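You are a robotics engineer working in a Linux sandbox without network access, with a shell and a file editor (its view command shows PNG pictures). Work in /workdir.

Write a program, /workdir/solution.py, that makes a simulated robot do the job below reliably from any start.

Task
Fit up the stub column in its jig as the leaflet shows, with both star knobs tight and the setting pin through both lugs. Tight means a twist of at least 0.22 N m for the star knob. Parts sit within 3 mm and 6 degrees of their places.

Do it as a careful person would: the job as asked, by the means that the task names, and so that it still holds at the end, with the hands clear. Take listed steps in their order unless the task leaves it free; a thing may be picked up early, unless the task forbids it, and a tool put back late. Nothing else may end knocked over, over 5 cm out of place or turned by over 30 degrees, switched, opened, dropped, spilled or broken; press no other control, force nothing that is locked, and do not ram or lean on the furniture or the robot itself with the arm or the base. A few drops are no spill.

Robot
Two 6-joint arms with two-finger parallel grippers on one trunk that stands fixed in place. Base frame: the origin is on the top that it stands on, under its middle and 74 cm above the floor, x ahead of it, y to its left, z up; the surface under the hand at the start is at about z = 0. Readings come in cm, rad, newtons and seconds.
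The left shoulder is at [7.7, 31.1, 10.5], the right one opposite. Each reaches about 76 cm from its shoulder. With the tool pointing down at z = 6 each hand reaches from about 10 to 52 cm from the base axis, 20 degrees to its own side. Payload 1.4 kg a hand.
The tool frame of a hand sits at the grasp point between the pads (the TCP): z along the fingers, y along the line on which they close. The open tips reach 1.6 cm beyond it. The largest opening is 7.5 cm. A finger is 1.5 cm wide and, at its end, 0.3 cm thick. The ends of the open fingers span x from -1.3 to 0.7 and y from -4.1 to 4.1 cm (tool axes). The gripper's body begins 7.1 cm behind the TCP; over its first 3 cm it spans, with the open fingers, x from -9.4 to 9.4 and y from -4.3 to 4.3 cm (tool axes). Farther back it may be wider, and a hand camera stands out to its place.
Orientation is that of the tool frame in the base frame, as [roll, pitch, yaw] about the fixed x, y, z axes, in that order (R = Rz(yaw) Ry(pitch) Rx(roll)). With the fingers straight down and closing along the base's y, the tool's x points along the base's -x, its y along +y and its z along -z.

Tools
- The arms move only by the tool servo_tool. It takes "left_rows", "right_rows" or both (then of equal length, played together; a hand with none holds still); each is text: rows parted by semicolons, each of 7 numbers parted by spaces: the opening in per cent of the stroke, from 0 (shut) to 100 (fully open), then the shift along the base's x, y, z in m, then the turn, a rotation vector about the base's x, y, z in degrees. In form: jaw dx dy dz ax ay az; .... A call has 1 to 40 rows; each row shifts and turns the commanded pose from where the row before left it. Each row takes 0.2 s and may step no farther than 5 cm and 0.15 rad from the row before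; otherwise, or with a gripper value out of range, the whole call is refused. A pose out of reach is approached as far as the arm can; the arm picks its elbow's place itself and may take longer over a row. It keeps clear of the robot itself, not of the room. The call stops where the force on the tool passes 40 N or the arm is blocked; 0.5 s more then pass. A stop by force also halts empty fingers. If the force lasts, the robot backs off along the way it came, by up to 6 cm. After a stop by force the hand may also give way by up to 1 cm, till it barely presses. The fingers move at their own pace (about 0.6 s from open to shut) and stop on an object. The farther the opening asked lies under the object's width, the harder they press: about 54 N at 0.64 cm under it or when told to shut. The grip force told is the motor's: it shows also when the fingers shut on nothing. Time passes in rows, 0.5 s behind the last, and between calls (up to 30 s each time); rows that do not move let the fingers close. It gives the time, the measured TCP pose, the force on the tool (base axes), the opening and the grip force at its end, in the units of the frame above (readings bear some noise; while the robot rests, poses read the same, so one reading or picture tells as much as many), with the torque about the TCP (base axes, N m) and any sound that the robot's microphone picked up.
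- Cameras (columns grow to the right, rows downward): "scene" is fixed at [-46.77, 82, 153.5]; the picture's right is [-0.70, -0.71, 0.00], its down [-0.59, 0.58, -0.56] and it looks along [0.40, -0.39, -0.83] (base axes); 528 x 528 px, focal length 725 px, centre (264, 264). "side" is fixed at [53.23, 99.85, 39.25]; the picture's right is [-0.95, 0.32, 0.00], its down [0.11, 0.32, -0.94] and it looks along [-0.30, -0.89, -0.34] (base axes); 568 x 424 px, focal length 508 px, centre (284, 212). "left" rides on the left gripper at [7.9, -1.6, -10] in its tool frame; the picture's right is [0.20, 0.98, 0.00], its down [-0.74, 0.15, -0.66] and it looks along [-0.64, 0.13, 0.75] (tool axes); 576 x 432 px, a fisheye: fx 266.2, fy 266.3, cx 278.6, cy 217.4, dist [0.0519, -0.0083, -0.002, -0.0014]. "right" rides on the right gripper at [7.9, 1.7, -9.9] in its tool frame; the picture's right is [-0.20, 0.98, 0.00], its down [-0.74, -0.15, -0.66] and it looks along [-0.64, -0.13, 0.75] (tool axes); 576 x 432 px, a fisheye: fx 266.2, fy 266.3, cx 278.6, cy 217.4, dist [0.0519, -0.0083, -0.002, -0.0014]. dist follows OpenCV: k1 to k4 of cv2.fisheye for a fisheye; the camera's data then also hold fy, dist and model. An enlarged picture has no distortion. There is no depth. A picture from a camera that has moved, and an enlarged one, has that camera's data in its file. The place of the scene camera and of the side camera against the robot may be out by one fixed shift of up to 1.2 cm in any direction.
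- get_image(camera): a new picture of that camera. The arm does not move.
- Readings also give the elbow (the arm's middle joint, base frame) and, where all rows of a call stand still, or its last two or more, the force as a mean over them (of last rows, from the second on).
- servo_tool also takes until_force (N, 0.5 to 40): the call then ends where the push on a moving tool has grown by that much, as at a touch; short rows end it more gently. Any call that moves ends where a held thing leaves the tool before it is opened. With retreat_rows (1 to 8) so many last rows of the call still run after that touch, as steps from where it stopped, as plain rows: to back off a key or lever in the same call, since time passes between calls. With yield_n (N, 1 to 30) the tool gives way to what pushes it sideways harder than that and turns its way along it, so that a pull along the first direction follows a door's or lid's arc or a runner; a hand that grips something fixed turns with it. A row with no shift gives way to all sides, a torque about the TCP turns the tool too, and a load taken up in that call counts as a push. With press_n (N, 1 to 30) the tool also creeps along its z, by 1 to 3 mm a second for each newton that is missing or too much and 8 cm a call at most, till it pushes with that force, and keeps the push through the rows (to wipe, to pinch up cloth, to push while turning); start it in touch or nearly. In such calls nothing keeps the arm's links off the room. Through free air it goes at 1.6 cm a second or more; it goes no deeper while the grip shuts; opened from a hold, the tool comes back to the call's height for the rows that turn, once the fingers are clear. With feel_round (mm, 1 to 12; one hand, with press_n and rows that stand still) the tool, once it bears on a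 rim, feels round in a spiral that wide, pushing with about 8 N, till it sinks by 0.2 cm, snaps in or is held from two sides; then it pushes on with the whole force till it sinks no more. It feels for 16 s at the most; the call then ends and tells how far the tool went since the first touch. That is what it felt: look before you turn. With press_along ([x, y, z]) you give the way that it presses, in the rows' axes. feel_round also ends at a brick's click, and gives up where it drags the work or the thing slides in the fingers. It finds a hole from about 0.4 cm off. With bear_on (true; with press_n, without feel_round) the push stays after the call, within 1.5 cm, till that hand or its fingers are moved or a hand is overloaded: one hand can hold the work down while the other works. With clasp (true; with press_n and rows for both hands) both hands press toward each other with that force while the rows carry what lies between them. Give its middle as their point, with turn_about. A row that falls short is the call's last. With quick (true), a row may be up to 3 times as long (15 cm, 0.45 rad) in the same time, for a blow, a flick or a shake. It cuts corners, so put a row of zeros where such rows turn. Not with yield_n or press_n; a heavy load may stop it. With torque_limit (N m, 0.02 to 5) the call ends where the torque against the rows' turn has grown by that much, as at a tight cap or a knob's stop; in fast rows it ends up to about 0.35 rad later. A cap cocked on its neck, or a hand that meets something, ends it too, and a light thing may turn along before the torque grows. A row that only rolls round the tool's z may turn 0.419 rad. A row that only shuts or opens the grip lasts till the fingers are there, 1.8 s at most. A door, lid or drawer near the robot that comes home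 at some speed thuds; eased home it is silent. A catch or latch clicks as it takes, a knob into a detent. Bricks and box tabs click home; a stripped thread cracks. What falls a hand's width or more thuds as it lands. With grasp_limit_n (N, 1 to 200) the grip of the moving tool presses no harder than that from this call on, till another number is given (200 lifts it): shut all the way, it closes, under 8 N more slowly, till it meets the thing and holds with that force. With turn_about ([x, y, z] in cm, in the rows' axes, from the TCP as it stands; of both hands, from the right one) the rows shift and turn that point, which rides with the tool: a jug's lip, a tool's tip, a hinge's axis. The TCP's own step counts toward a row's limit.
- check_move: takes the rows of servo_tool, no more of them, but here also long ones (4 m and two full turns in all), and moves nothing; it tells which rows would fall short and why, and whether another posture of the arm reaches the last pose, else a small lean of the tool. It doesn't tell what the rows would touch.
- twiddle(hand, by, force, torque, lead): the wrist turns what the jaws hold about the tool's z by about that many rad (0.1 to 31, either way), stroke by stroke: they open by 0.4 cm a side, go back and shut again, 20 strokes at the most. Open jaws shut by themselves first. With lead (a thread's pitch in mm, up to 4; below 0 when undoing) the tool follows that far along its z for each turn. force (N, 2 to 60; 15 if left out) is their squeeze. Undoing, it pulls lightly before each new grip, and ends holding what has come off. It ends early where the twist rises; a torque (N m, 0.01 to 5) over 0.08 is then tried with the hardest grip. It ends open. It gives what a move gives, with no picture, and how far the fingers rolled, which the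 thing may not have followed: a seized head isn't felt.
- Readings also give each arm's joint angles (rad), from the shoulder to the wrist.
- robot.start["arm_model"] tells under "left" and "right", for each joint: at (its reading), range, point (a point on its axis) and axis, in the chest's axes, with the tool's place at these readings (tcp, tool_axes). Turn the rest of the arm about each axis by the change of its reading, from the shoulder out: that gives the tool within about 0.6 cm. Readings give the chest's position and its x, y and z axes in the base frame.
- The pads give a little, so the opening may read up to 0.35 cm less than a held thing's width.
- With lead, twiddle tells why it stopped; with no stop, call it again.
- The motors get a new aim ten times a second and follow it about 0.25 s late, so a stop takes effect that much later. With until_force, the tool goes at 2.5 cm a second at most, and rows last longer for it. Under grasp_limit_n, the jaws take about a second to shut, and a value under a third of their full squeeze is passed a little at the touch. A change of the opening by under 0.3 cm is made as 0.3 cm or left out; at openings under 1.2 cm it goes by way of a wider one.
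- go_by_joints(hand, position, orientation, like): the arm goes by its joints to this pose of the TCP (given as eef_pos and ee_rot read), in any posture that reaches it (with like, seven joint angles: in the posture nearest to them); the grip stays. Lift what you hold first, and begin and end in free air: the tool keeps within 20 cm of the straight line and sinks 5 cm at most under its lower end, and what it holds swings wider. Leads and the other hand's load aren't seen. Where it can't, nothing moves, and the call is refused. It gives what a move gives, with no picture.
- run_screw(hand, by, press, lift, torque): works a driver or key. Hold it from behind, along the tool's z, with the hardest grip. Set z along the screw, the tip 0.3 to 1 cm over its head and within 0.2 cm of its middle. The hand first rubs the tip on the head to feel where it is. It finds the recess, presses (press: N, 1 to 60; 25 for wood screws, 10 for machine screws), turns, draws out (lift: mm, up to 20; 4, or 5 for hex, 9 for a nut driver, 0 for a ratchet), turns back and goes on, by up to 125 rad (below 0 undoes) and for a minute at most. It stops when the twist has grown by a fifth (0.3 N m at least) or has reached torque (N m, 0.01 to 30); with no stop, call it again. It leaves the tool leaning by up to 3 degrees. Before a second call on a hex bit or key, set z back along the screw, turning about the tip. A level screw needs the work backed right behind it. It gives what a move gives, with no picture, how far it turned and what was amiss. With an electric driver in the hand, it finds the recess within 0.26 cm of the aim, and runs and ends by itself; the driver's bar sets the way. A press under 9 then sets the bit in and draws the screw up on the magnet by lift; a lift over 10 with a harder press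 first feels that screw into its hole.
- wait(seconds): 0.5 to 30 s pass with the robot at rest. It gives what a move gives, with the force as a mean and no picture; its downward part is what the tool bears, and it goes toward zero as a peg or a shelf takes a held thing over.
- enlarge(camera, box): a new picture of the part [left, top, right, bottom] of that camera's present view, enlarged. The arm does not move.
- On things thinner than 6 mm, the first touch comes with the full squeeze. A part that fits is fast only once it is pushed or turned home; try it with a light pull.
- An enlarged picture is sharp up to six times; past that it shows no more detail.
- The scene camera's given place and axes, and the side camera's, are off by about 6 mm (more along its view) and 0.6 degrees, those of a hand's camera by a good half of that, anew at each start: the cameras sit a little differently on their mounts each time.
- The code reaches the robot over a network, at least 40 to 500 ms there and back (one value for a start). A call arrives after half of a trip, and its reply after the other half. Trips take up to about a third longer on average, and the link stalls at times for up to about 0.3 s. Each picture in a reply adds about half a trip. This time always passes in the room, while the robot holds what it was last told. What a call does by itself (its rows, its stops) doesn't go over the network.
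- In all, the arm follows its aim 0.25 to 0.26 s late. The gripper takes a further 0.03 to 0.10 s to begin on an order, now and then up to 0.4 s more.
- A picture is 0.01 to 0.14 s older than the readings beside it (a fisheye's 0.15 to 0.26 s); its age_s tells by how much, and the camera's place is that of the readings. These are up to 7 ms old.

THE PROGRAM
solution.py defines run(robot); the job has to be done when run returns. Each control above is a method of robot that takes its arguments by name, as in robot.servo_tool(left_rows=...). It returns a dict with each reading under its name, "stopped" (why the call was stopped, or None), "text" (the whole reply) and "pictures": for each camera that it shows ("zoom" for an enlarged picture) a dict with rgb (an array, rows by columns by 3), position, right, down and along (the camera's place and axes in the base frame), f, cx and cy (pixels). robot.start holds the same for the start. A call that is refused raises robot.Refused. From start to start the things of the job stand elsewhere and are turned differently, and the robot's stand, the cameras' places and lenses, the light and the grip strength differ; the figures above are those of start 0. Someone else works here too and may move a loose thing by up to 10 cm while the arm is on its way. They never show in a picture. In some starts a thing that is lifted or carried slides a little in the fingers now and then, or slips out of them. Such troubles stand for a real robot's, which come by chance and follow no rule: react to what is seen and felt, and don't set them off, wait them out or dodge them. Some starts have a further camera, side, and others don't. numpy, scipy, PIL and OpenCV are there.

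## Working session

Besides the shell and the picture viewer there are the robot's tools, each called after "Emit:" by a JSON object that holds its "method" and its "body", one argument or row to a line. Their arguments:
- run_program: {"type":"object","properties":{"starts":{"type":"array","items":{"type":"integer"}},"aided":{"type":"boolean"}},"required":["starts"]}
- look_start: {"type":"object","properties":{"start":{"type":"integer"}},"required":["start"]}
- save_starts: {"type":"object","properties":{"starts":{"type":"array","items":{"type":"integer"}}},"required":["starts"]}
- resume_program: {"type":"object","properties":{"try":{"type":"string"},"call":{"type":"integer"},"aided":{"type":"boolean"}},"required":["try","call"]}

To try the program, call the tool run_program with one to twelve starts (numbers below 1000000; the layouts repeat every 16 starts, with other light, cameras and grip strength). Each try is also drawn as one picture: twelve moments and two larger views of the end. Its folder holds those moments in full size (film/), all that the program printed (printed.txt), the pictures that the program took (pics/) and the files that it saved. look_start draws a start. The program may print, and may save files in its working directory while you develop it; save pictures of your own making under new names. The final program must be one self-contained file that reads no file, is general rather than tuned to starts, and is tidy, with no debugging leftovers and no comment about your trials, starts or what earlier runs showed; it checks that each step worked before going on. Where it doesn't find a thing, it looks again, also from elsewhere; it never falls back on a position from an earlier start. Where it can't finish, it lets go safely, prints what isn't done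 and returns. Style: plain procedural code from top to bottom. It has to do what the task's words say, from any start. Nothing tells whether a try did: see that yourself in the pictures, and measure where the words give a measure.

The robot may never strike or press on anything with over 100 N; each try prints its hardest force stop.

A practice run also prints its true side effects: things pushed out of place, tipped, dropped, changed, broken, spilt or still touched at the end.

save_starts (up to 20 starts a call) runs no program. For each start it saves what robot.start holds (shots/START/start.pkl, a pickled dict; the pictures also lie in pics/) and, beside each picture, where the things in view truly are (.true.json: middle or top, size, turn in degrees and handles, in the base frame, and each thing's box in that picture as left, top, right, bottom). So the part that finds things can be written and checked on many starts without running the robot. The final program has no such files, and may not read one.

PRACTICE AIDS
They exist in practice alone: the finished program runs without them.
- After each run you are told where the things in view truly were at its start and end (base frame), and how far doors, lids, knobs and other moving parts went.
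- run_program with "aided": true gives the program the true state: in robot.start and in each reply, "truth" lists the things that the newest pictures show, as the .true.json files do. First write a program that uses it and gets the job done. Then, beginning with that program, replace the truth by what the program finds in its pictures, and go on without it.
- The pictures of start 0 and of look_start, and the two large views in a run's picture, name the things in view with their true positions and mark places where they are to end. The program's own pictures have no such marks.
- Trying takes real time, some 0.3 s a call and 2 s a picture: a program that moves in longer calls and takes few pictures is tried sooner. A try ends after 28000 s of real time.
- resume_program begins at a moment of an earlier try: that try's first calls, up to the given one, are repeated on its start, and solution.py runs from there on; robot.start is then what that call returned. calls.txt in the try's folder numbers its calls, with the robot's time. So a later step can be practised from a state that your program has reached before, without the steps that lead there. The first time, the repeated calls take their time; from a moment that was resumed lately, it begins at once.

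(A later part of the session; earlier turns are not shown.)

```bash
cd /workdir; cut -c1-170 runs/053_start443/log.txt | grep -v "moved\|swings\|  miss\|  spot" | sed -n 68,190p
```

```text
RECOGNISE 27 post 1 [56.01 50.83  2.42] [0.67, 0.67, 0.62, 0.65, 0.67, 0.67, 0.65, 0.65] 0.67 645.0 [[ 0.97 -0.25 -0.  ]
 [50.82 52.07  2.47]]
look 28 post post=0.56/102 hand [-0.01 -0.01  0.03 -0.02  0.06  0.18]
post tabs [0.3  0.03 0.   0.01]
look 29 post post=0.61/427 hand [ 0.05 -0.01  0.01  0.04  0.04 -0.11]
PICK post left lean 30 cost 2.21 t 682.8
post tabs [0.21 0.05 0.35 0.07]
look 30 post post=0.62/741 hand [-0.03  0.    0.01  0.05  0.22 -0.04]
post tabs [0.15 0.12 0.55 0.12]
look 31 post post=0.62/802 hand [ 0.1  -0.06 -0.01 -0.    0.05 -0.17]
TROUBLE the left hand does not get to the post None 
== checkpoint trouble 3 call 418 time 697.0 MB 258
look 32 post post=0.56/133 hand [ 0.06 -0.03  0.02 -0.02  0.04 -0.09]
post tabs [0.4  0.1  0.27 0.1 ]
look 33 post post=0.67/440 hand [ 0.03 -0.    0.    0.05  0.05 -0.09]
PICK post left lean 30 cost 5.1 t 713.7
AGAIN post post 0.54 0.54 111.79 109.09
post tabs [0.62 0.13 0.19 0.08]
look 34 post post=0.54/772 hand [-0.06  0.02  0.02  0.11  0.42 -0.09]
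AGAIN post post 0.54 0.55 127.07 129.83
post tabs [0.76 0.14 0.13 0.08]
look 35 post post=0.54/882 hand [ 0.1  -0.03 -0.01  0.02  0.09 -0.11]
AGAIN post post 0.52 0.51 145.96 126.35
post tabs [0.66 0.16 0.09 0.12]
look 36 post post=0.52/1176 hand [-0.08  0.02  0.   -0.03 -0.12  0.02]
  shut 4.98
AGAIN post post 0.52 0.44 144.91 48.24
post tabs [0.56 0.17 0.07 0.15]
look 37 post post=0.52/1170 hand [-0.01  0.   -0.01  0.01  0.05  0.06]
  gripped [-0.09 -0.    0.01 -0.04  0.22  0.04]
   slide 0.25 0.35 -51.2 90.9
   slide 0.55 0.28 -115.27 90.9
   slide 0.85 0.23 -154.98 90.9
   slide 1.15 0.19 -167.12 90.9
   slide 1.45 0.2 -170.59 90.9
   slide 1.75 0.17 -194.65 90.9
   slide 2.05 0.14 -222.69 90.9
   slide 2.35 0.13 -230.78 90.9
   slide 2.65 0.12 -213.99 90.9
   slide 2.95 0.11 -241.98 90.9
   slide 3.25 0.09 -251.32 90.9
AGAIN post post 0.49 0.46 90.9 58.51
look 38 post post=0.49/1030 hand [0. 0. 0. 0. 0. 0.]
MEET left 10.99 53 70 [-1.18 -0.46  2.46  0.73  0.97 -1.88] [0.84 0.47 1.21 0.65 0.81 0.57]
   slide 0.25 0.24 -171.11 -125.92
   slide 0.55 0.24 -166.78 -125.92
   slide 0.85 0.22 -196.97 -125.92
   slide 1.15 0.23 -183.53 -125.92
   slide 1.45 0.21 -199.72 -125.92
   slide 1.75 0.2 -199.59 -125.92
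   slide 2.05 0.19 -206.98 -125.92
   slide 2.35 0.15 -213.11 -125.92
   slide 2.65 0.18 -210.71 -125.92
   slide 2.95 0.16 -216.86 -125.92
   slide 3.25 0.16 -212.18 -125.92
AGAIN post post 0.29 0.62 -125.92 223.5
look 39 post post=0.62/1039 hand [0. 0. 0. 0. 0. 0.]
SLID post [ 0.14  0.    0.26 -0.16 -4.62 -0.02]
AGAIN right post 0.45 0.63 17.43 81.62
look 40 post left=0.50/245 post=0.63/358 hand [-0.35  0.21  0.6  -1.68 -0.7  -0.68]
look 41 post left=0.56/279 post=0.60/412 hand [-0.07  0.1   0.09 -0.29  0.36  0.09]
look 42 post left=0.63/196 post=0.59/471 hand [ 0.25 -0.17 -0.08 -1.29 -0.32 -0.73]
look 43 post left=0.63/199 post=0.58/473 hand [-0.11  0.13 -0.04 -0.52 -0.13 -0.53]
look 44 post left=0.63/200 post=0.59/472 hand [ 0.01  0.01 -0.01 -0.21 -0.07 -0.2 ]
  shut 5.02
AGAIN post post 0.61 0.61 96.9 96.97
look 45 post left=0.65/195 post=0.61/462 hand [ 0.03  0.05 -0.1   0.41  0.29 -0.74]
  gripped [ 0.24  0.07  0.09 -0.35  0.08 -0.01]
   slide 0.25 0.5 52.97 93.23
   slide 0.55 0.51 51.29 93.23
   slide 0.85 0.49 43.38 93.23
   slide 1.15 0.45 21.61 93.23
   slide 1.45 0.45 24.38 93.23
   slide 1.75 0.44 16.08 93.23
   slide 2.05 0.43 11.63 93.23
   slide 2.35 0.41 4.58 93.23
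   slide 2.65 0.41 3.65 93.23
   slide 2.95 0.38 -5.73 93.23
   slide 3.25 0.34 -21.37 93.23
AGAIN post post 0.58 0.57 93.23 89.99
look 46 post post=0.58/518 hand [0. 0. 0. 0. 0. 0.]
AGAIN post post 0.59 0.58 45.35 35.43
look 47 sole jigg=0.82/147 sole=0.81/80 post=0.59/235 hand [-0.06 -0.03 -0.06 -0.99 -0.03  0.23]
   slide 0.25 0.55 79.48 146.67
   slide 0.55 0.51 56.94 146.67
   slide 0.85 0.45 26.24 146.67
   slide 1.15 0.55 70.82 146.67
   slide 1.45 0.46 30.82 146.67
   slide 1.75 0.41 2.51 146.67
   slide 2.05 0.39 -4.06 146.67
   slide 2.35 0.43 10.88 146.67
   slide 2.65 0.42 9.89 146.67
   slide 2.95 0.44 15.49 146.67
   slide 3.25 0.45 17.94 146.67
look 48 post post=0.67/535 hand [0. 0. 0. 0. 0. 0.]
== checkpoint carried post call 513 time 841.9 MB 258
AGAIN post post 0.59 0.58 72.38 68.82
look 49 sole jigg=0.86/252 sole=0.84/228 post=0.59/386 hand [-0.1   0.1   0.01 -0.06  0.04  0.15]
  lined 0.14 0.36 [-0.03 -0.01  0.96 -1.45  1.47  0.37]
look 50 sole jigg=0.84/247 sole=0.82/237 post=0.63/389 hand [-0.08  0.04 -0.04  0.04 -0.02 -0.04]
  lined 0.12 0.13 [-0.02 -0.12  0.89 -1.6   1.46 -0.06]
  seat 0 [ 0.06 -0.06  0.42 -0.9  -0.41 -0.53] [-0.2, 0.0, 1.0]
AGAIN post post 0.6 0.67 76.18 102.28
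look 51 sole jigg=0.83/237 sole=0.84/266 post=0.67/384 hand [ 0.09  0.02  0.08  0.01 -0.01  0.06]
SLID post [-0.03  0.01  0.05  1.19  3.58  0.86]
  seat seen [ 0.05 -0.12  0.52 -1.34  0.07 -0.44]
   slide 0.25 0.54 71.49 136.89
   slide 0.55 0.57 84.76 136.89
   slide 0.85 0.55 72.99 136.89
   slide 1.15 0.51 51.25 136.89
   slide 1.45 0.54 64.69 136.89
   slide 1.75 0.52 53.36 136.89
   slide 2.05 0.5 43.84 136.89
   slide 2.35 0.46 27.05 136.89
   slide 2.65 0.44 16.2 136.89
   slide 2.95 0.43 10.43 136.89
   slide 3.25 0.42 9.7 136.89
look 52 post post=0.65/541 hand [0. 0. 0. 0. 0. 0.]
AGAIN post post 0.61 0.56 80.43 63.44
look 53 sole jigg=0.83/245 sole=0.83/246 post=0.61/379 hand [-0.08 -0.02 -0.03 -0.06  0.    0.04]
  lined 0.11 0.26 [-0.02  0.17  1.05  1.46  1.36 -0.24]
  seat 1 [ 0.33  0.18  0.51  0.56 -1.11  0.52] [0.3, -0.9, 0.4]
AGAIN post post 0.62 0.62 83.39 82.86
```

```bash
cd /workdir; grep -n "def turn_tabs" -A32 dev/*.py | grep -v final_051 | cut -d- -f3- | cut -c1-200; grep -n "turn_tabs" dev/*.py | grep -v final_051; cat runs/053_start443/printed.txt | tail -5
```

```text
dev/handle.py:40:def turn_tabs(things, scene, picture):
    """Turns the post by a right angle, or end for end, if its tabs have shown better that way in the last few looks."""
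    turns, scores = [end @ turn('z', a) for end in (np.eye(4), shift(z=10) @ turn('x', 180)) for a in (0, 90)], []
    for M in local(scene['post']) @ np.array(turns):
        seen = outline(dict(scene, post=dict(scene['post'], at=M, root=None)), picture, 'camera', 3)
        rows = (seen['owner'] == 'post') & (seen['own'][:, 2] > 10.1) & (M[2, 2] > -0.7)
        offsets, strengths = edges_near(picture, seen['pixels'][rows], seen['normals'][rows], 3) if rows.any() else np.zeros((2, 1, 1))
        scores.append((strengths * np.exp(-0.25 * offsets ** 2)).max(1).sum() / (len(offsets) + 8))
    scores = 0.7 * things['post'].get('tabs', 0) + np.array(scores)
    note('post tabs', scores)
    best = np.argmax(scores + (0.15, 0, 0, 0))
    scene['post'].update(at=local(scene['post']) @ turns[best], u=np.zeros(6))
    things['post'].update(at=things['post']['at'] @ turns[best], tabs=scores[np.arange(4) ^ best])


def merit(n):
    return n['matched'] - 0.4 * n['expected']


def better(scene, second, name):
    """The second of two fitted scenes if it shows a node clearly better than the first."""
    return second if merit(second[name]) > merit(scene[name]) + 0.025 * scene[name]['expected'] else scene


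def second_try(scene, views, name, root, judged):
    """Searches afresh for one node of a fit; gives the scene that shows the judged node better."""
    second = {key: dict(n) for key, n in scene.items()}
    second[name].update(root=root, u=np.zeros(6))
    if len(views) > 1 and second[name]['parent'] not in SIDE:
        search(second, name, *views[0])
        fit(second, views[:1], (3, 2))
        second[name].update(at=local(second[name]), root=root / 3, u=np.zeros(6))
    search(second, name, *views[-1], blurs=(12, 7, 4, 2) if len(views) > 1 else (6, 4, 2, 1), count=1000)
dev/handle.py:40:def turn_tabs(things, scene, picture):
dev/handle.py:141:        turn_tabs(things, scene, views[1][0])
FAIL Trouble('the post could not be brought to its place')
```

```bash
cd /workdir; dev/S 053_start443:31 35 38 45 48 49 2>&1 | tail -2; ls runs/053_start443 | head -20
```

```text
calls.txt
cell_carriedpost.pkl
cell_fail.pkl
cell_trouble10.pkl
cell_trouble11.pkl
cell_trouble3.pkl
cell_trouble4.pkl
cell_trouble5.pkl
cell_trouble6.pkl
cell_trouble7.pkl
cell_trouble8.pkl
cell_trouble9.pkl
film
film.png
log.txt
pics
printed.txt
snaps
solution.py
```

View /tmp/a.png

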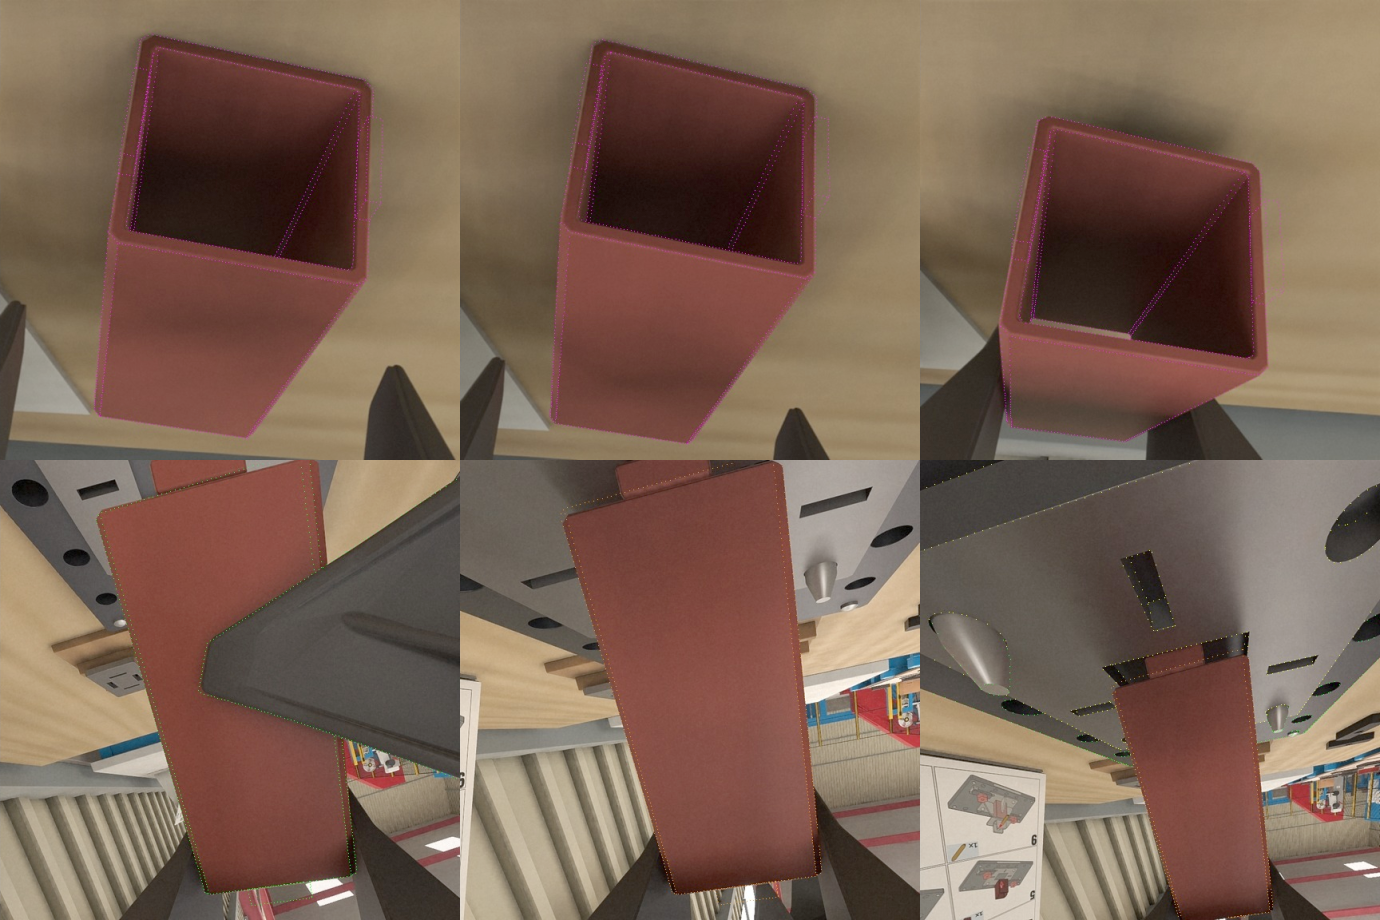

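```bash
cd /workdir; sed -n 1,39p dev/handle.py; sed -n 74,200p dev/handle.py
```

```text
from plan import *

# ---------------------------------------------------------------- close looks

LOOSE = doubt(0.6, 0.6, yaw=3)
SEATED = doubt(0.04, 0.04, 0.01, 0.3, 0.3, 0.6)
UNSEATED = doubt(0.2, 0.2, 0.2, 3, 3, 3)
GRIPPED = doubt(0.06, 0.04, 0.06, 0.7, 1, 0.7)
SLIPPED = doubt(0.5, 0.05, 0.5, 2, 10, 2)


def in_own_frame(at, root):
    """A doubt about the parent's origin and axes, as it is in the frame of a child at that pose."""
    back = at[:3, :3].T
    return np.block([[back, back @ np.cross(at[:3, 3], np.eye(3))], [np.zeros((3, 3)), back]]) @ root


def corners_of(things, name):
    return apply(placed(things, name), things[name]['mesh']['edges'][:, 0])


def put(things, name, parent, at, homed=True):
    """Notes where a thing is. A home is a pose that it keeps to, so that the errors of many looks do not add up."""
    things[name].update(parent=parent, at=at, home=at if homed else None)


def attach(things, name, parent):
    put(things, name, parent, inverse(placed(things, parent)) @ placed(things, name), False)


def home_of(n):
    return n['at'] if n.get('home') is None else n['home']


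def loosen(n, root):
    """Frees a node about its home, beginning from where it stands."""
    n.update(at=home_of(n), root=root, u=np.linalg.lstsq(root, to_twist(inverse(home_of(n)) @ n['at']), rcond=None)[0])


    fit(second, views, (6, 4, 2), 6)
    note('AGAIN', name, judged, share(scene[judged]), share(second[judged]), merit(scene[judged]), merit(second[judged]))
    return better(scene, second, judged)


def follow_slide(scene, views, name):
    """Tries a held thing farther and farther down between the fingers; gives the scene that shows it best."""
    down, best = -unit(placed(scene, scene[name]['parent'])[2, :3] * (1, 0, 1)), scene
    for far in np.arange(0.25, 3.3, 0.3):
        second, at = {key: dict(n) for key, n in scene.items()}, pose(far * down) @ local(scene[name])
        second[name].update(at=at, root=in_own_frame(at, 2 * GRIPPED), u=np.zeros(6))
        fit(second, views[:1], (4,))
        fit(second, views, (8, 4, 2), 6)
        note('   slide', far, share(second[name]), merit(second[name]), merit(scene[name]))
        best = better(best, second, name)
    return best


def levelled(M, before):
    """The pose M of a thing that has only slid and turned on the bench since it stood as before."""
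    return flat(*M[:2, 3], before[2, 3], yaw_of(M @ inverse(before))) @ pose(rotation=before[:3, :3])


def surroundings(cell, hand, anchor, unsure):
    """The nodes that a look fits: what the hand holds and what stands with the anchor. Other things near by only hide."""
    things, near = cell['things'], {}
    for name in things:
        top = lineage(things, name)[-1]
        if name == anchor == other(hand):
            near[name] = dict(things[name], mesh=fingers_mesh(cell['now'][name + '_grip_width']))
        elif top in (hand, anchor) and name != hand:
            near[name] = dict(things[name], at=things[name]['at'] if top == hand or name in unsure else home_of(things[name]), root=None)
        elif top not in SIDE and np.linalg.norm(things[top]['at'][:2, 3] - things[hand]['at'][:2, 3]) < 22:
            near[name] = dict(things[name], root=None, traced=False)
    return near


def look(cell, hand, focus, points=None, unsure=None, rough=False):
    """Fits the hand, its load and what stands with the focus to new pictures; gives the share of the focus's edges
    that were found, or None where it is out of sight. An enlarged picture is added round the points, if there are any."""
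    views = [(wide_picture(cell, hand), 'camera')]
    things, arm, tool, unsure = cell['things'], cell[hand], tool_now(cell, hand), unsure or {}
    anchor = lineage(things, focus)[-1]
    near = surroundings(cell, hand, anchor, unsure)
    held = [name for name in near if near[name]['parent'] == hand]
    scene = scene_of(cell, hand, tool, cell['now'][hand + '_grip_width'], near, doubt(0.3, 0.3, 0.3, 0.7, 0.7, 0.7))
    if anchor in (*SIDE, 'jig'):
        lost, wide = hand, doubt(0.7, 0.7, 0.5, 1, 1, 1.5)
    else:
        lost, wide = anchor, doubt(1, 1, 0.5, yaw={'knob': 15, 'holder': 2, 'rest': 2}.get(kind_of(anchor), 5))
        scene[lost]['root'] = LOOSE
    if rough and anchor != hand:
        scene[lost]['root'] = wide
        search(scene, lost, *views[0])
    fit(scene, views, (7, 4))
    for name in near:
        if near[name]['traced'] and near[name]['parent']:
            loosen(scene[name], in_own_frame(near[name]['at'], GRIPPED) if name in held else unsure.get(name, SEATED))
    fit(scene, views, (3, 2))
    if points is not None:
        points = apply(placed(scene, focus) @ inverse(placed(things, focus)), points)
        views.append((close_picture(cell, hand, apply(inverse(placed(scene, 'camera')), points)), 'camera'))
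        fit(scene, views, (9, 5, 3, 2), 6)
    judged = focus if focus not in unsure or focus == anchor else near[focus]['parent']
    if anchor != hand and scene[judged]['expected'] > 40 and share(scene[judged]) < 0.55:
        scene = second_try(scene, views, lost, wide, judged)
    if points is not None and focus == anchor == 'post':
        turn_tabs(things, scene, views[1][0])
    for name, root in unsure.items():
        if name != anchor and name in near and scene[name]['expected'] > 40 and share(scene[name]) < 0.66:
            scene = second_try(scene, views, name, root, name)
    for name in held:
        if rough and anchor == hand:
            scene = follow_slide(scene, views, name)
        if scene[name]['expected'] > 40 and share(scene[name]) < 0.62:
            scene = second_try(scene, views, name, in_own_frame(near[name]['at'], SLIPPED), name)
    note('look', snap(scene, views, focus), focus, ' '.join(f"{n[:3]}{n[-1]}={share(scene[n]):.2f}/{scene[n]['expected']:.0f}" for n in near if n in (focus, anchor, *held, *unsure)),
         'hand', np.array(step_between(tool, placed(scene, hand))) * (1, 1, 1, 57.3, 57.3, 57.3))
    cell['shares'] = {name: share(scene[name]) for name in near}
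    found = {name: local(scene[name]) for name in near if cell['shares'][name] > 0.38}
    if any(name not in held for name in found):
        found[anchor] = levelled(local(scene[anchor]), things[anchor]['at'])
        things[hand]['at'] = found[anchor] @ inverse(local(scene[anchor])) @ placed(scene, hand)
        arm['drift'] = np.eye(4)
        arm['drift'] = from_twist(step_between(tool_now(cell, hand), things[hand]['at']))
    for name, at in found.items():
        note(*('   moved', name, to_twist(inverse(things[name]['at']) @ at) * (1, 1, 1, 57.3, 57.3, 57.3)) * (name == focus or name in held))
        things[name]['at'] = at
        if name in held and np.linalg.norm(np.linalg.solve(GRIPPED, to_twist(at @ inverse(home_of(things[name]))))) > 4:
            note('SLID', name, to_twist(at @ inverse(home_of(things[name]))) * (1, 1, 1, 57.3, 57.3, 57.3))
            things[name]['home'] = at
    return share(scene[focus]) if scene[focus]['expected'] > 25 else None


def still_held(cell, name):
    thing = cell['things'][name]
    return thing['parent'] in SIDE and abs(cell['now'][thing['parent'] + '_grip_width'] - thing['grip']['width']) < 0.35


def look_at_load(cell, name):
    """Sees how a thing lies in the fingers, where it may have slid down."""
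    things = cell['things']
    hand, corners = things[name]['parent'], corners_of(things, name)
    found = look(cell, hand, name, np.vstack([corners, corners - (0, 0, 2)]), rough=True)
    if not still_held(cell, name) or found is not None and found < 0.38:
        raise Trouble(f'the {name} is not in the fingers')


def inspect(cell, name, unsure=None):
    """Goes to look at a thing from near by and from one of its broad sides; gives the share of its edges that were found."""
    sides = np.array([(0, a * 0.7, 0.7) for a in BOTH]) @ turn('z', yaw_of(placed(cell['things'], name)))[:3, :3].T
    hand = view(cell, corners_of(cell['things'], name).mean(0), 28 if cell['unseen'] else 21, sides=None if name in ('post', *LOADS) else sides)
    if hand is None:
        return 0.0
    look(cell, hand, lineage(cell['things'], name)[-1], rough=True)
    return look(cell, hand, name, corners_of(cell['things'], name), unsure or {name: UNSEATED}) or 0.0


# ---------------------------------------------------------------- the first look round

def locate(cell, name, views):
    """Enters a thing among the known ones if the views show it, and a close look at a small one bears that out;
    tells whether they do."""
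    found = []
    for M, score in candidates(cell, views, kind_of(name), 3):
        if score > 0.22:
            M, edges = confirm(cell, views, name, M)
```

```bash
cd /workdir; sed -n 1,140p dev/track.py; grep -n "def colour\|def tint\|def mask\|COLOUR" dev/*.py | grep -v final_051
```

```text
from kin import *

# ---------------------------------------------------------------- fitting edges of known shapes to pictures
# A scene maps names to nodes. A node stands at a pose in its parent's frame and may be moved by the fit;
# its doubt is a 6 x 6 root of the covariance of that pose.

ROUNDING = 0.012


def doubt(x=0.0, y=0.0, z=0.0, roll=0.0, pitch=0.0, yaw=0.0):
    return np.diag([x, y, z, *np.radians([roll, pitch, yaw])])


def node(parent, at, mesh=None, root=None, traced=True):
    return {'parent': parent, 'at': at, 'mesh': mesh, 'root': root, 'traced': traced, 'u': np.zeros(6)}


def lineage(scene, name):
    return [] if name is None else [name] + lineage(scene, scene[name]['parent'])


def local(n):
    return n['at'] if n['root'] is None else n['at'] @ from_twist(n['root'] @ n['u'])


def placed(scene, name):
    return np.eye(4) if name is None else placed(scene, scene[name]['parent']) @ local(scene[name])


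def gradients(picture, blur):
    """Colour gradients of the picture, in units of what counts as a clear edge."""
    store = picture.setdefault('gradients', {})
    if blur not in store:
        image = cv2.GaussianBlur(16 * np.sqrt(picture['rgb'].astype(np.float32) + 6), (0, 0), blur)
        gx, gy = cv2.Sobel(image, -1, 1, 0), cv2.Sobel(image, -1, 0, 1)
        grain = np.median(np.linalg.norm(gx[::5, ::5], axis=2))
        clear = max(3.5 * grain, 36 / (blur + 0.5))
        store[blur] = gx / clear, gy / clear
    return store[blur]


def in_picture(picture, pixels, border=3):
    height, width = picture['rgb'].shape[:2]
    inside = ((pixels > border) & (pixels < (width - border, height - border))).all(-1)
    if 'dist' in picture:
        inside &= np.linalg.norm(pixels - (picture['cx'], picture['cy']), axis=-1) < 1.03 * picture['f']
    return inside


def edge_points(picture, mesh, M, spacing):
    """Points along the mesh's edges that face the camera, with their ways, in the mesh's frame, and their edges' numbers."""
    edges, beside = mesh['edges'], mesh['beside']
    facing = np.einsum('ijk,ik->ij', beside, inverse(M)[:3, 3] - edges.mean(1)) > 0
    sharp = np.einsum('ij,ij->i', beside[:, 0], beside[:, 1]) < 0.8
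    edges = edges[np.where(sharp, facing.any(1), facing[:, 0] != facing[:, 1])]
    ends = unit(apply(M, edges))
    length = picture['f'] * np.linalg.norm(ends[:, 1] - ends[:, 0], axis=1) / spacing
    marks = np.arange(0.5, length.sum())
    which = np.searchsorted(np.cumsum(length), marks)
    part = (np.cumsum(length)[which] - marks) / length[which]
    way = edges[which, 1] - edges[which, 0]
    points = edges[which, 0] + way * part[:, None]
    seen = apply(M, points)
    keep = (seen[:, 2] > 1) & in_picture(picture, project(picture, seen))
    return points[keep], unit(way[keep]), which[keep]


def outline(scene, picture, camera, spacing):
    """The edge points that the camera should see: owner, place in the owner's frame, pixel and normal."""
    to_camera = inverse(placed(scene, camera))
    frames = {name: to_camera @ placed(scene, name) for name, n in scene.items() if n['mesh'] is not None}
    owner, edge, own, points, ways = [], [], [], [], []
    for name, M in frames.items():
        if scene[name]['traced']:
            P, way, which = edge_points(picture, scene[name]['mesh'], M, spacing)
            owner += [name] * len(P)
            edge += list(which)
            own.append(P)
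            points.append(apply(M, P))
            ways.append(way @ M[:3, :3].T)
    owner, own, points, ways = np.array(owner, str), np.vstack(own), np.vstack(points), np.vstack(ways)
    keep = np.ones(len(points), bool)
    for name, M in frames.items():
        back = inverse(M)
        keep[keep] = ~hidden(apply(back, points[keep]), scene[name]['mesh'], back[:3, 3])
    pixels = project(picture, points[keep])
    along = unit(project(picture, points[keep] + 0.01 * ways[keep]) - pixels)
    return {'owner': owner[keep], 'edge': np.array(edge)[keep], 'own': own[keep], 'points': points[keep], 'pixels': pixels,
            'normals': np.c_[-along[:, 1], along[:, 0]]}


def edges_near(picture, pixels, normals, radius):
    """Offsets along each normal, and strengths, of the best few edges that run the right way."""
    gx, gy = gradients(picture, 0.8 if radius < 8 else 1.4)
    steps = np.arange(-radius - 1, radius + 2)
    along = np.c_[normals[:, 1], -normals[:, 0]]
    across_sum = along_sum = 0
    for aside in (-1.5, 0, 1.5):
        at = (pixels[:, None] + normals[:, None] * steps[:, None] + along[:, None] * aside - 0.5).astype(np.float32)
        x, y = (cv2.remap(g, at[..., 0], at[..., 1], cv2.INTER_LINEAR) for g in (gx, gy))
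        across_sum = across_sum + x * normals[:, :1, None] + y * normals[:, 1:, None]
        along_sum = along_sum + x * along[:, :1, None] + y * along[:, 1:, None]
    g = np.linalg.norm(across_sum, axis=2) / 3
    clean = g - np.linalg.norm(along_sum, axis=2) / 2
    before, here, after = g[:, :-2], g[:, 1:-1], g[:, 2:]
    strength = np.where((here >= after) & (here > before) & (clean[:, 1:-1] > 0.25), clean[:, 1:-1], 0)
    offsets = steps[1:-1] + 0.5 * (before - after) / np.minimum(before - 2 * here + after, -1e-6)
    best = np.argsort(-strength, axis=1)[:, :4]
    strength = np.take_along_axis(strength, best, 1)
    return np.take_along_axis(offsets, best, 1).clip(-99, 99), strength / np.sqrt(1 + strength ** 2)


def fit(scene, views, radii, spacing=5):
    """Moves the doubtful nodes onto the edges in the views, each a picture and its camera's node."""
    free = [name for name, n in scene.items() if n['root'] is not None]
    for radius in radii:
        found = []
        for picture, camera in views:
            seen = outline(scene, picture, camera, spacing)
            if len(seen['own']):
                found.append((picture, camera, seen, *edges_near(picture, seen['pixels'], seen['normals'], radius)))
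        for width in radius * np.array([0.6, 0.45, 0.33, 0.25]):
            H = np.eye(6 * len(free))
            b = -np.concatenate([scene[name]['u'] for name in free])
            poses = {name: placed(scene, name) for name in scene}
            support = {}
            for picture, camera, seen, offsets, strengths in found:
                to_camera = inverse(poses[camera])
                for name in np.unique(seen['owner']):
                    rows = seen['owner'] == name
                    P, normals = apply(to_camera @ poses[name], seen['own'][rows]), seen['normals'][rows]
                    pixels = project(picture, P)
                    slope = np.stack([((project(picture, P + step) - pixels) * normals).sum(1) for step in 1e-3 * np.eye(3)], 1) * 1e3
                    misses = offsets[rows] - ((pixels - seen['pixels'][rows]) * normals).sum(1)[:, None]
                    likely = strengths[rows] * np.exp(-0.5 * (misses / width) ** 2)
                    pick = np.arange(len(P)), likely.argmax(1)
                    weight = likely[pick] / (likely[pick] + 0.25) / max(width, 1.0) ** 2
                    carriers, eyes = lineage(scene, name), lineage(scene, camera)
                    J = np.zeros((len(P), len(b)))
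                    for k, other in enumerate(free):
dev/find.py:23:def colour_maps(cell, seen):
dev/handle.py:252:COLOURS = {'post': 'red', 'knob': 'red', 'pin': 'brass'}
dev/handle.py:272:    mask = cv2.dilate((maps[COLOURS.get(kind, 'steel')] > 0.3).astype(np.uint8), np.ones((7, 7))) * cv2.erode(maps['clear'].astype(np.uint8), np.ones((5, 5)))
```

```bash
cd /workdir; sed -n 15,50p dev/find.py; grep -n "def hidden" -A22 dev/geo.py; grep -n "'post'" dev/parts.py dev/geo.py | head; grep -n "def post_mesh" -A14 dev/*.py | grep -v final_051; cat dev/devtools.py; cat dev/two.py; cat dev/rp.py
```

```text
         'leaflet': ('grey', [0.3], [oblong(1.2, 0, 2, 42)], 150),
         'rest': ('grey', [2.6], [oblong(0, -5.25, 13, 13), oblong(0, 7.75, 9.4, 5.6)], 360),
         'holder': ('brass', [3.45], [oblong(4.25, -5.5, 8.4, 1.2)], 360),
         'post': ('red', [1.5, 5, 8.5], [oblong(0, 0, 5, 5)], 90),
         'strap': ('black', [0.8], [oblong(0, 0, 7, 2.4)], 180),
         'knob': ('red', [2], [circle(0, 0, 1.8)], 7.5)}


def colour_maps(cell, seen):
    """Sorts a picture's pixels by how they differ from the bench's wood; 'clear' leaves out the gripper."""
    if 'colours' not in seen:
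        picture, mount = seen['picture'], cell[seen['hand']]['mount']
        height, width = picture['rgb'].shape[:2]
        clear = in_picture(picture, np.stack(np.meshgrid(np.arange(width), np.arange(height)), -1)).astype(np.uint8)
        for triangle in joined([fingers_mesh(seen['opening'], 0.15), PALM])['triangles']:
            rim = np.linspace(triangle, np.roll(triangle, -1, 0), 6).transpose(1, 0, 2).reshape(-1, 3)
            cv2.fillPoly(clear, [project(picture, apply(inverse(mount), rim)).astype(np.int32)], 0)
        r, g, b = np.log(cv2.GaussianBlur(picture['rgb'].astype(np.float32), (0, 0), 0.8) + 6).transpose(2, 0, 1)
        values = np.stack([r - g, g - b, g], -1)
        likely = (clear > 0) & (values[..., 1] > 0.2) & (values[..., 0] < 0.6) & (values[..., 2] > 4.1)
        red, yellow, light = (values - np.median(values[likely if likely.any() else clear > 0], 0)).transpose(2, 0, 1)
        grey = np.clip((-yellow - red - 0.2) / 0.2, 0, 1)
        maps = {'clear': clear, 'grey': grey, 'black': grey * np.clip((-light - 0.2) / 0.3, 0, 1),
                'wood': (np.abs(red) < 0.15) & (np.abs(yellow) < 0.15), 'red': np.clip((red - 0.25) / 0.2, 0, 1),
                'brass': np.clip((yellow - 0.3) / 0.3, 0, 1) * (red < 0.5), 'steel': yellow + red < -0.08}
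        seen['colours'] = {colour: shown.astype(np.float16) for colour, shown in maps.items()}
    return seen['colours']


def plan_view(cell, views, colour, level):
    """The bench from above at one height: 1 where the views show the colour, -1 where not, 0 where unseen."""
    total, weight = 0, 1e-7
    for seen in views:
        P = apply(inverse(tool_of(cell, seen) @ cell[seen['hand']]['mount']), np.dstack([GROUND, np.full(GROUND.shape[:2], level)]))
        pixels = (project(seen['picture'], P) - 0.5).astype(np.float32)
        shown, clear = (cv2.remap(colour_maps(cell, seen)[key].astype(np.float32), pixels, None, cv2.INTER_LINEAR) for key in (colour, 'clear'))
168:def hidden(points, mesh, eye, slack=0.04):
169-    """Which points the mesh hides from the eye; all three are in one frame."""
170-    corners = mesh['triangles'] - eye
171-    depth = np.einsum('ij,ij->i', corners[:, 0], mesh['normals'])
172-    front = depth < 0
173-    covered = np.zeros(len(points), bool)
174-    if not front.any() or not len(points):
175-        return covered
176-    corners, normals, depth = corners[front], mesh['normals'][front], depth[front]
177-    distance = np.linalg.norm(points - eye, axis=1)
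178-    rays = (points - eye) / distance[:, None]
179-    spokes = unit(corners.reshape(-1, 3))
180-    middle = unit(spokes.mean(0))
181-    cone = (spokes @ middle).min()
182-    near = np.flatnonzero(rays @ middle >= (cone if cone > 0 else -1))
183-    rays = rays[near] + (1.1e-6, 2.3e-6, 0.7e-6)
184-    above = sum((rays @ np.cross(corners[:, i - 1], corners[:, i]).T > 0).astype(np.int8) for i in range(3))
185-    starts = np.flatnonzero(np.diff(mesh['owner'][front], prepend=-1))
186-    winding = np.add.reduceat((above == 0).astype(np.int8) - (above == 3), starts, axis=1)
187-    reach = depth[starts] / np.minimum(rays @ normals[starts].T, -1e-9)
188-    covered[near] = ((winding != 0) & (reach < distance[near, None] - slack)).any(1)
189-    return covered
190-
dev/parts.py:69:    'sole': sole_mesh(), 'head': head_mesh(), 'post': post_mesh(), 'knob': knob_mesh(),
dev/parts.py:98:    'post': [block(0, 0, 5, 5, 0, 10), block(0, 0, 5, 2, 10, 10.6)],
--
dev/parts.py:47:def post_mesh():
dev/parts.py-48-    tube = prism(oblong(0, 0, 5, 5, 0.2), 0, 10, [oblong(0, 0, 4.4, 4.4, 0.1)])
dev/parts.py-49-    return joined([tube] + [prism(oblong(a * 2.35, 0, 0.3, 2), 10, 10.6) for a in BOTH])
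dev/parts.py-50-
dev/parts.py-51-
dev/parts.py-52-def knob_mesh():
dev/parts.py-53-    angle = np.arange(36) * np.pi / 18
dev/parts.py-54-    radius = 1.8 + 0.2 * np.cos(6 * angle)
dev/parts.py-55-    star = np.c_[radius * np.cos(angle), radius * np.sin(angle)]
dev/parts.py-56-    return joined([prism(star, 0.87, 2.4, [circle(0, 0, 0.55)]), lathe(0, 0, [(1.15, 0), (1.15, 0.87)], 24)])
dev/parts.py-57-
dev/parts.py-58-
dev/parts.py-59-def tabbed(profile, tab, holes=()):
dev/parts.py-60-    """An upright plate whose profile begins and ends on its foot, with a tab below."""
dev/parts.py-61-    half = [(tab / 2 - 0.05, -0.56), (tab / 2, -0.42), (tab / 2, 0)]
# dev only: call counting, checkpoints, overlays
import pickle, copy, os, glob, cv2, numpy as np
class Counted:
    def __init__(self, robot, calls=0):
        self._r, self.calls, self.start, self.Refused = robot, calls, robot.start, robot.Refused
    def __getattr__(self, name):
        f = getattr(self._r, name)
        def call(**kw):
            self.calls += 1
            return f(**kw)
        return call
def slim(picture):
    return {k: v for k, v in picture.items() if k not in ('gradients', 'maps')}
def checkpoint(cell, label):
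    c = {k: v for k, v in cell.items() if k != 'robot'}
    c['views'] = [dict({k: v for k, v in s.items() if k != 'colours'}, picture=slim(s['picture'])) for s in cell['views']]
    c['now'] = {k: v for k, v in cell['now'].items() if k != 'pictures'}
    c['calls'] = cell['robot'].calls
    pickle.dump(c, open(f'cell_{label}.pkl'.replace(' ', ''), 'wb'))
    with open('log.txt', 'a') as f: print('== checkpoint', label, 'call', c['calls'], 'time', cell['now']['time'], 'MB', __import__('resource').getrusage(0).ru_maxrss//1024, file=f)
def restore(robot, path):
    cell = pickle.load(open(path, 'rb'))
    cell['robot'] = Counted(robot, cell['calls'])
    from parts import MESH
    for h in ('left','right'): cell[h].setdefault('daring',0)
    for n, t in cell['things'].items():
        if t['mesh'] is not None: t['mesh'] = MESH[n.split()[0]]
    from plan import GOALS, ALIKE, inverse
    for n, (kind, k) in cell['done'].items():
        t = cell['things'][n]
        if kind != 'knob' and 'home' not in t:
            t['home'] = min((GOALS[kind][k]['at'] @ a for a in ALIKE[kind]), key=lambda M: np.abs(M - t['at']).sum())
    return cell
def load(path):
    cell = pickle.load(open(path if path[0]=='/' else '/workdir/runs/'+path, 'rb'))
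    for h in ('left','right'): cell[h].setdefault('daring',0)
    return cell
import os; os.environ["OPENBLAS_NUM_THREADS"]="1"
import sys; sys.path.insert(0,'/workdir/dev')
from handle import *
from devtools import *
import traceback
def run(robot):
    if robot.start['time']>2000:
        print(robot.start['text'][-1100:])
        for step in ('0 0 0 0.002 0 0 0;0 0 0 0.002 0 0 0;0 0 0 0 0 0 0;0 0 0 0 0 0 0','0 0 0.002 0 0 0 0;0 0 0.002 0 0 0 0;0 0 0 0 0 0 0;0 0 0 0 0 0 0'):
            r=robot.servo_tool(right_rows=step); print(r['time'],r['right_eef_pos'],r['right_wrist_force'],r['right_joint angles'],r['text'][-250:])
        robot.get_image(camera='scene')
        return
    cell=restore(robot,'/workdir/runs/052_start443/cell_trouble0.pkl')
    try:
        plan,name,source=cell['plan']; recover(cell,name,plan,source)
        bring(cell,'post',GOALS['post'][0],[])
    except Exception as e:
        note(traceback.format_exc()); checkpoint(cell,'fail'); print('FAIL',repr(e))
# offline replay: Fake(run, [call numbers]) hands out stored pictures
import json,glob
from handle import *
from devtools import restore
def pic(run,n):
    calls=[int(l.split()[0]) for l in open(f'/workdir/runs/{run}/calls.txt') if 'get_image' in l or 'enlarge' in l]
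    fs=sorted((f for f in glob.glob(f'/workdir/runs/{run}/pics/*.png') if '/000_' not in f),key=lambda f:int(f.split('/')[-1].split('_')[0]))
    f=fs[calls.index(n)]; d=json.load(open(f[:-4]+'.json'))
    d['rgb']=cv2.imread(f)[:,:,::-1].copy(); return d
class Fake:
    start=None; Refused=Exception
    def __init__(s,run,ns): s.run,s.ns=run,list(ns)
    def wait(s,seconds): return s.now
    def get_image(s,camera): return {'pictures':{camera:pic(s.run,s.ns.pop(0))}}
    def enlarge(s,camera,box): return {'pictures':{'zoom':pic(s.run,s.ns.pop(0))}}
def load(run,label,ns=()):
    r=Fake(run,ns); cell=restore(r,f'/workdir/runs/{run}/cell_{label}.pkl'); r.now=cell['now']; return cell
```

```bash
cd /workdir; sed -n 420,558p dev/handle.py
```

```text
def find_tray(cell, tray):
    """Finds a tray that has been moved, with what it bears."""
    things = cell['things']
    x, y, _ = things[tray]['at'][:3, 3]
    for part in [part for part in things if tray in lineage(things, part)]:
        del things[part]
    cell.update(unseen=[block(x, y, 30, 30, 0, 9)], views=[])
    for dx, dy in ((0, 0), (-10, 0), (5, 14), (5, -14), (14, 0), (-12, 18), (-12, -18)):
        if view(cell, (x + dx, y + dy, 0), 32) and locate(cell, tray, cell['views']):
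            cell['unseen'] = []
            return
    raise Trouble(f'the {tray} was not found')


def seek(cell, name, places):
    """Finds a thing that is not in a hand: at one of these stations, on a tray that has been moved, or anywhere round about."""
    things = cell['things']
    lost_at = corners_of(things, name).mean(0)
    for place in places:
        put(things, name, place['parent'], home_of(place), place['parent'])
        if np.linalg.norm(corners_of(things, name).mean(0) - lost_at) < 9:
            if inspect(cell, name) > 0.47:
                put(things, name, place['parent'], things[name]['at'], place['parent'])
                return
            if place['parent'] in LOADS and inspect(cell, place['parent'], {name: UNSEATED}) < 0.35:
                find_tray(cell, place['parent'])
                if name in things and inspect(cell, name) > 0.47:
                    return
    hunt(cell, name, lost_at)


# ---------------------------------------------------------------- picking up

def hover(cell, hand, tools):
    """Goes through free air to the first of these poses that the arm takes with ease, or else to the last."""
    balls, blocks = load_balls(cell, hand), obstacles(cell, hand)
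    choices = [joints_for(cell[hand], tool) for tool in tools]
    easy = (q for q in choices if leeway(cell[hand], q) > 0.05 and clearance(cell, hand, q, balls, blocks)[0] > 0.9)
    travel(cell, hand, next(easy, choices[-1]))


def reach_for(cell, name, hand, g, way, unsure=None, place=None):
    """Brings the open fingers round a thing, or round the place where it should be, by sight."""
    things = cell['things']
    place = place or things[name]

    def tool(out):
        return where(cell, place) @ way['alike'] @ g['tool'] @ out

    def seen(rough):
        found = look(cell, hand, name, corners_of(things, name), unsure, rough)
        if found is not None and found < 0.38:
            raise Trouble(f'the {name} is not where it was')

    if place['parent'] != other(hand):
        park(cell, other(hand))
    cell[hand]['jaw'] = g['opening']
    hover(cell, hand, [shift(z=more) @ tool(way['exit']) for more in (2.5, 1.2, 0)])
    seen(True)
    if miss(cell, hand, tool(way['exit']))[1] > 25 or not ways_at(cell, name, place, {0: (hand, dict(g, slack=0.15))}, [way['alike']]):
        raise Trouble(f'the {name} cannot be taken that way')
    for out, within in ((way['exit'], 0.2), (np.eye(4), 0.12)):
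        for tries in range(4):
            far, turned = miss(cell, hand, tool(out))
            note('  miss', far, turned)
            if far < within * (1 + tries / 2) and turned < 1.5 + tries / 2:
                break
            if far > 2 and tries > 1 or turned > 25:
                raise Trouble(f'the {hand} hand does not get to the {name}')
            settle(cell, hand, tool(out), within)
            seen(False)
        else:
            if miss(cell, hand, tool(out))[0] > 0.5:
                raise Trouble(f'the {hand} hand does not get to the {name}')


def grasp(cell, name, hand, g, way):
    """Shuts the fingers on a thing and sees how it lies between them."""
    things = cell['things']
    width = open_to(cell, hand, 0)
    note('  shut', width)
    if abs(width - g['width']) > 0.3:
        raise Trouble(f'the {name} was not gripped')
    things[name].update(at=things[name]['at'] @ way['alike'], home=None, grip=g)
    look(cell, hand, name, corners_of(things, name), {name: doubt(0.05, 0.1, 0.02, 1, 0.5, 1.5)})
    off = to_twist(inverse(things[hand]['at']) @ placed(things, name) @ g['tool'])
    note('  gripped', off * (1, 1, 1, 57.3, 57.3, 57.3))
    put(things, name, hand, from_twist(off * (1, 0, 1, 0, 1, 0)) @ inverse(g['tool']))


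def pick(cell, name, plan):
    """Takes a thing by the planned grip and lifts it clear."""
    things, hand, g = cell['things'], plan['hand'], plan['grip']
    note('PICK', name, hand, 'lean', g['lean'], 'cost', plan['cost'], 't', cell['now']['time'])
    place = dict(things[name])
    reach_for(cell, name, hand, g, plan['from'])
    grasp(cell, name, hand, g, plan['from'])
    clear = lifted(kind_of(name), place, placed(things, name), 0.5)
    if name != 'pin' or place['parent'] != 'head':
        rise(cell, hand, 1.2, 5)
    for _ in range(3):
        settle(cell, hand, clear @ inverse(things[name]['at']), 0.5, tries=2)
        look_at_load(cell, name)
        if placed(things, name)[2, 3] > clear[2, 3] - 0.6:
            break


def hand_over(cell, name, goal):
    """Passes a held thing to the other hand, which takes it by a grip that suits the goal."""
    giver, held = present_hold(cell, name)
    q, g, way = choose_meeting(cell, name, goal)
    travel(cell, giver, q)
    look_at_load(cell, name)
    reach_for(cell, name, other(giver), g, way)
    grasp(cell, name, other(giver), g, way)
    open_to(cell, giver, held['opening'])
    glide(cell, giver, tool_now(cell, giver) @ shift(z=-APART), 0.7)
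    park(cell, giver)
    look_at_load(cell, name)


# ---------------------------------------------------------------- setting down
# For each kind: how far over its place it first meets something, how it is tilted to go in, and what is looked at.
# A gusset can only be tilted away from the post, so its aim is shifted from attempt to attempt instead.

MEETS = {'sole': 1.7, 'strap': 2.0, 'knob': 1.05, 'post': 0.6, 'gusset': 0.56, 'head': 0.6, 'lug': 0.56}
TILTS = {'post': (0.0, 2.5, 2.5, 1.5, 1.5), 'gusset': (-0.56, 0.9, 0.3, 4, 3), 'head': (0.0, 2.5, 1.0, 3, 2), 'lug': (-0.56, 1.1, 0.3, 4, 3)}
OFF_POST = (0, 0.12, 0.24, 0.34, -0.06, 0.2)
SIGHT = {'sole': (5.5, 5.5, 2.5), 'strap': (3.5, 1.5, 3), 'knob': (2.2, 2.2, 3.5), 'post': (5, 5, 3), 'gusset': (3, 2.5, 4),
         'head': (4.7, 2.8, 1.5), 'lug': (3, 2.5, 4), 'pin': (2.8, 2.5, 2)}


def goal_of(cell, plan):
    return where(cell, plan['place']) @ plan['to']['alike']


def off_goal(cell, name, plan):
```

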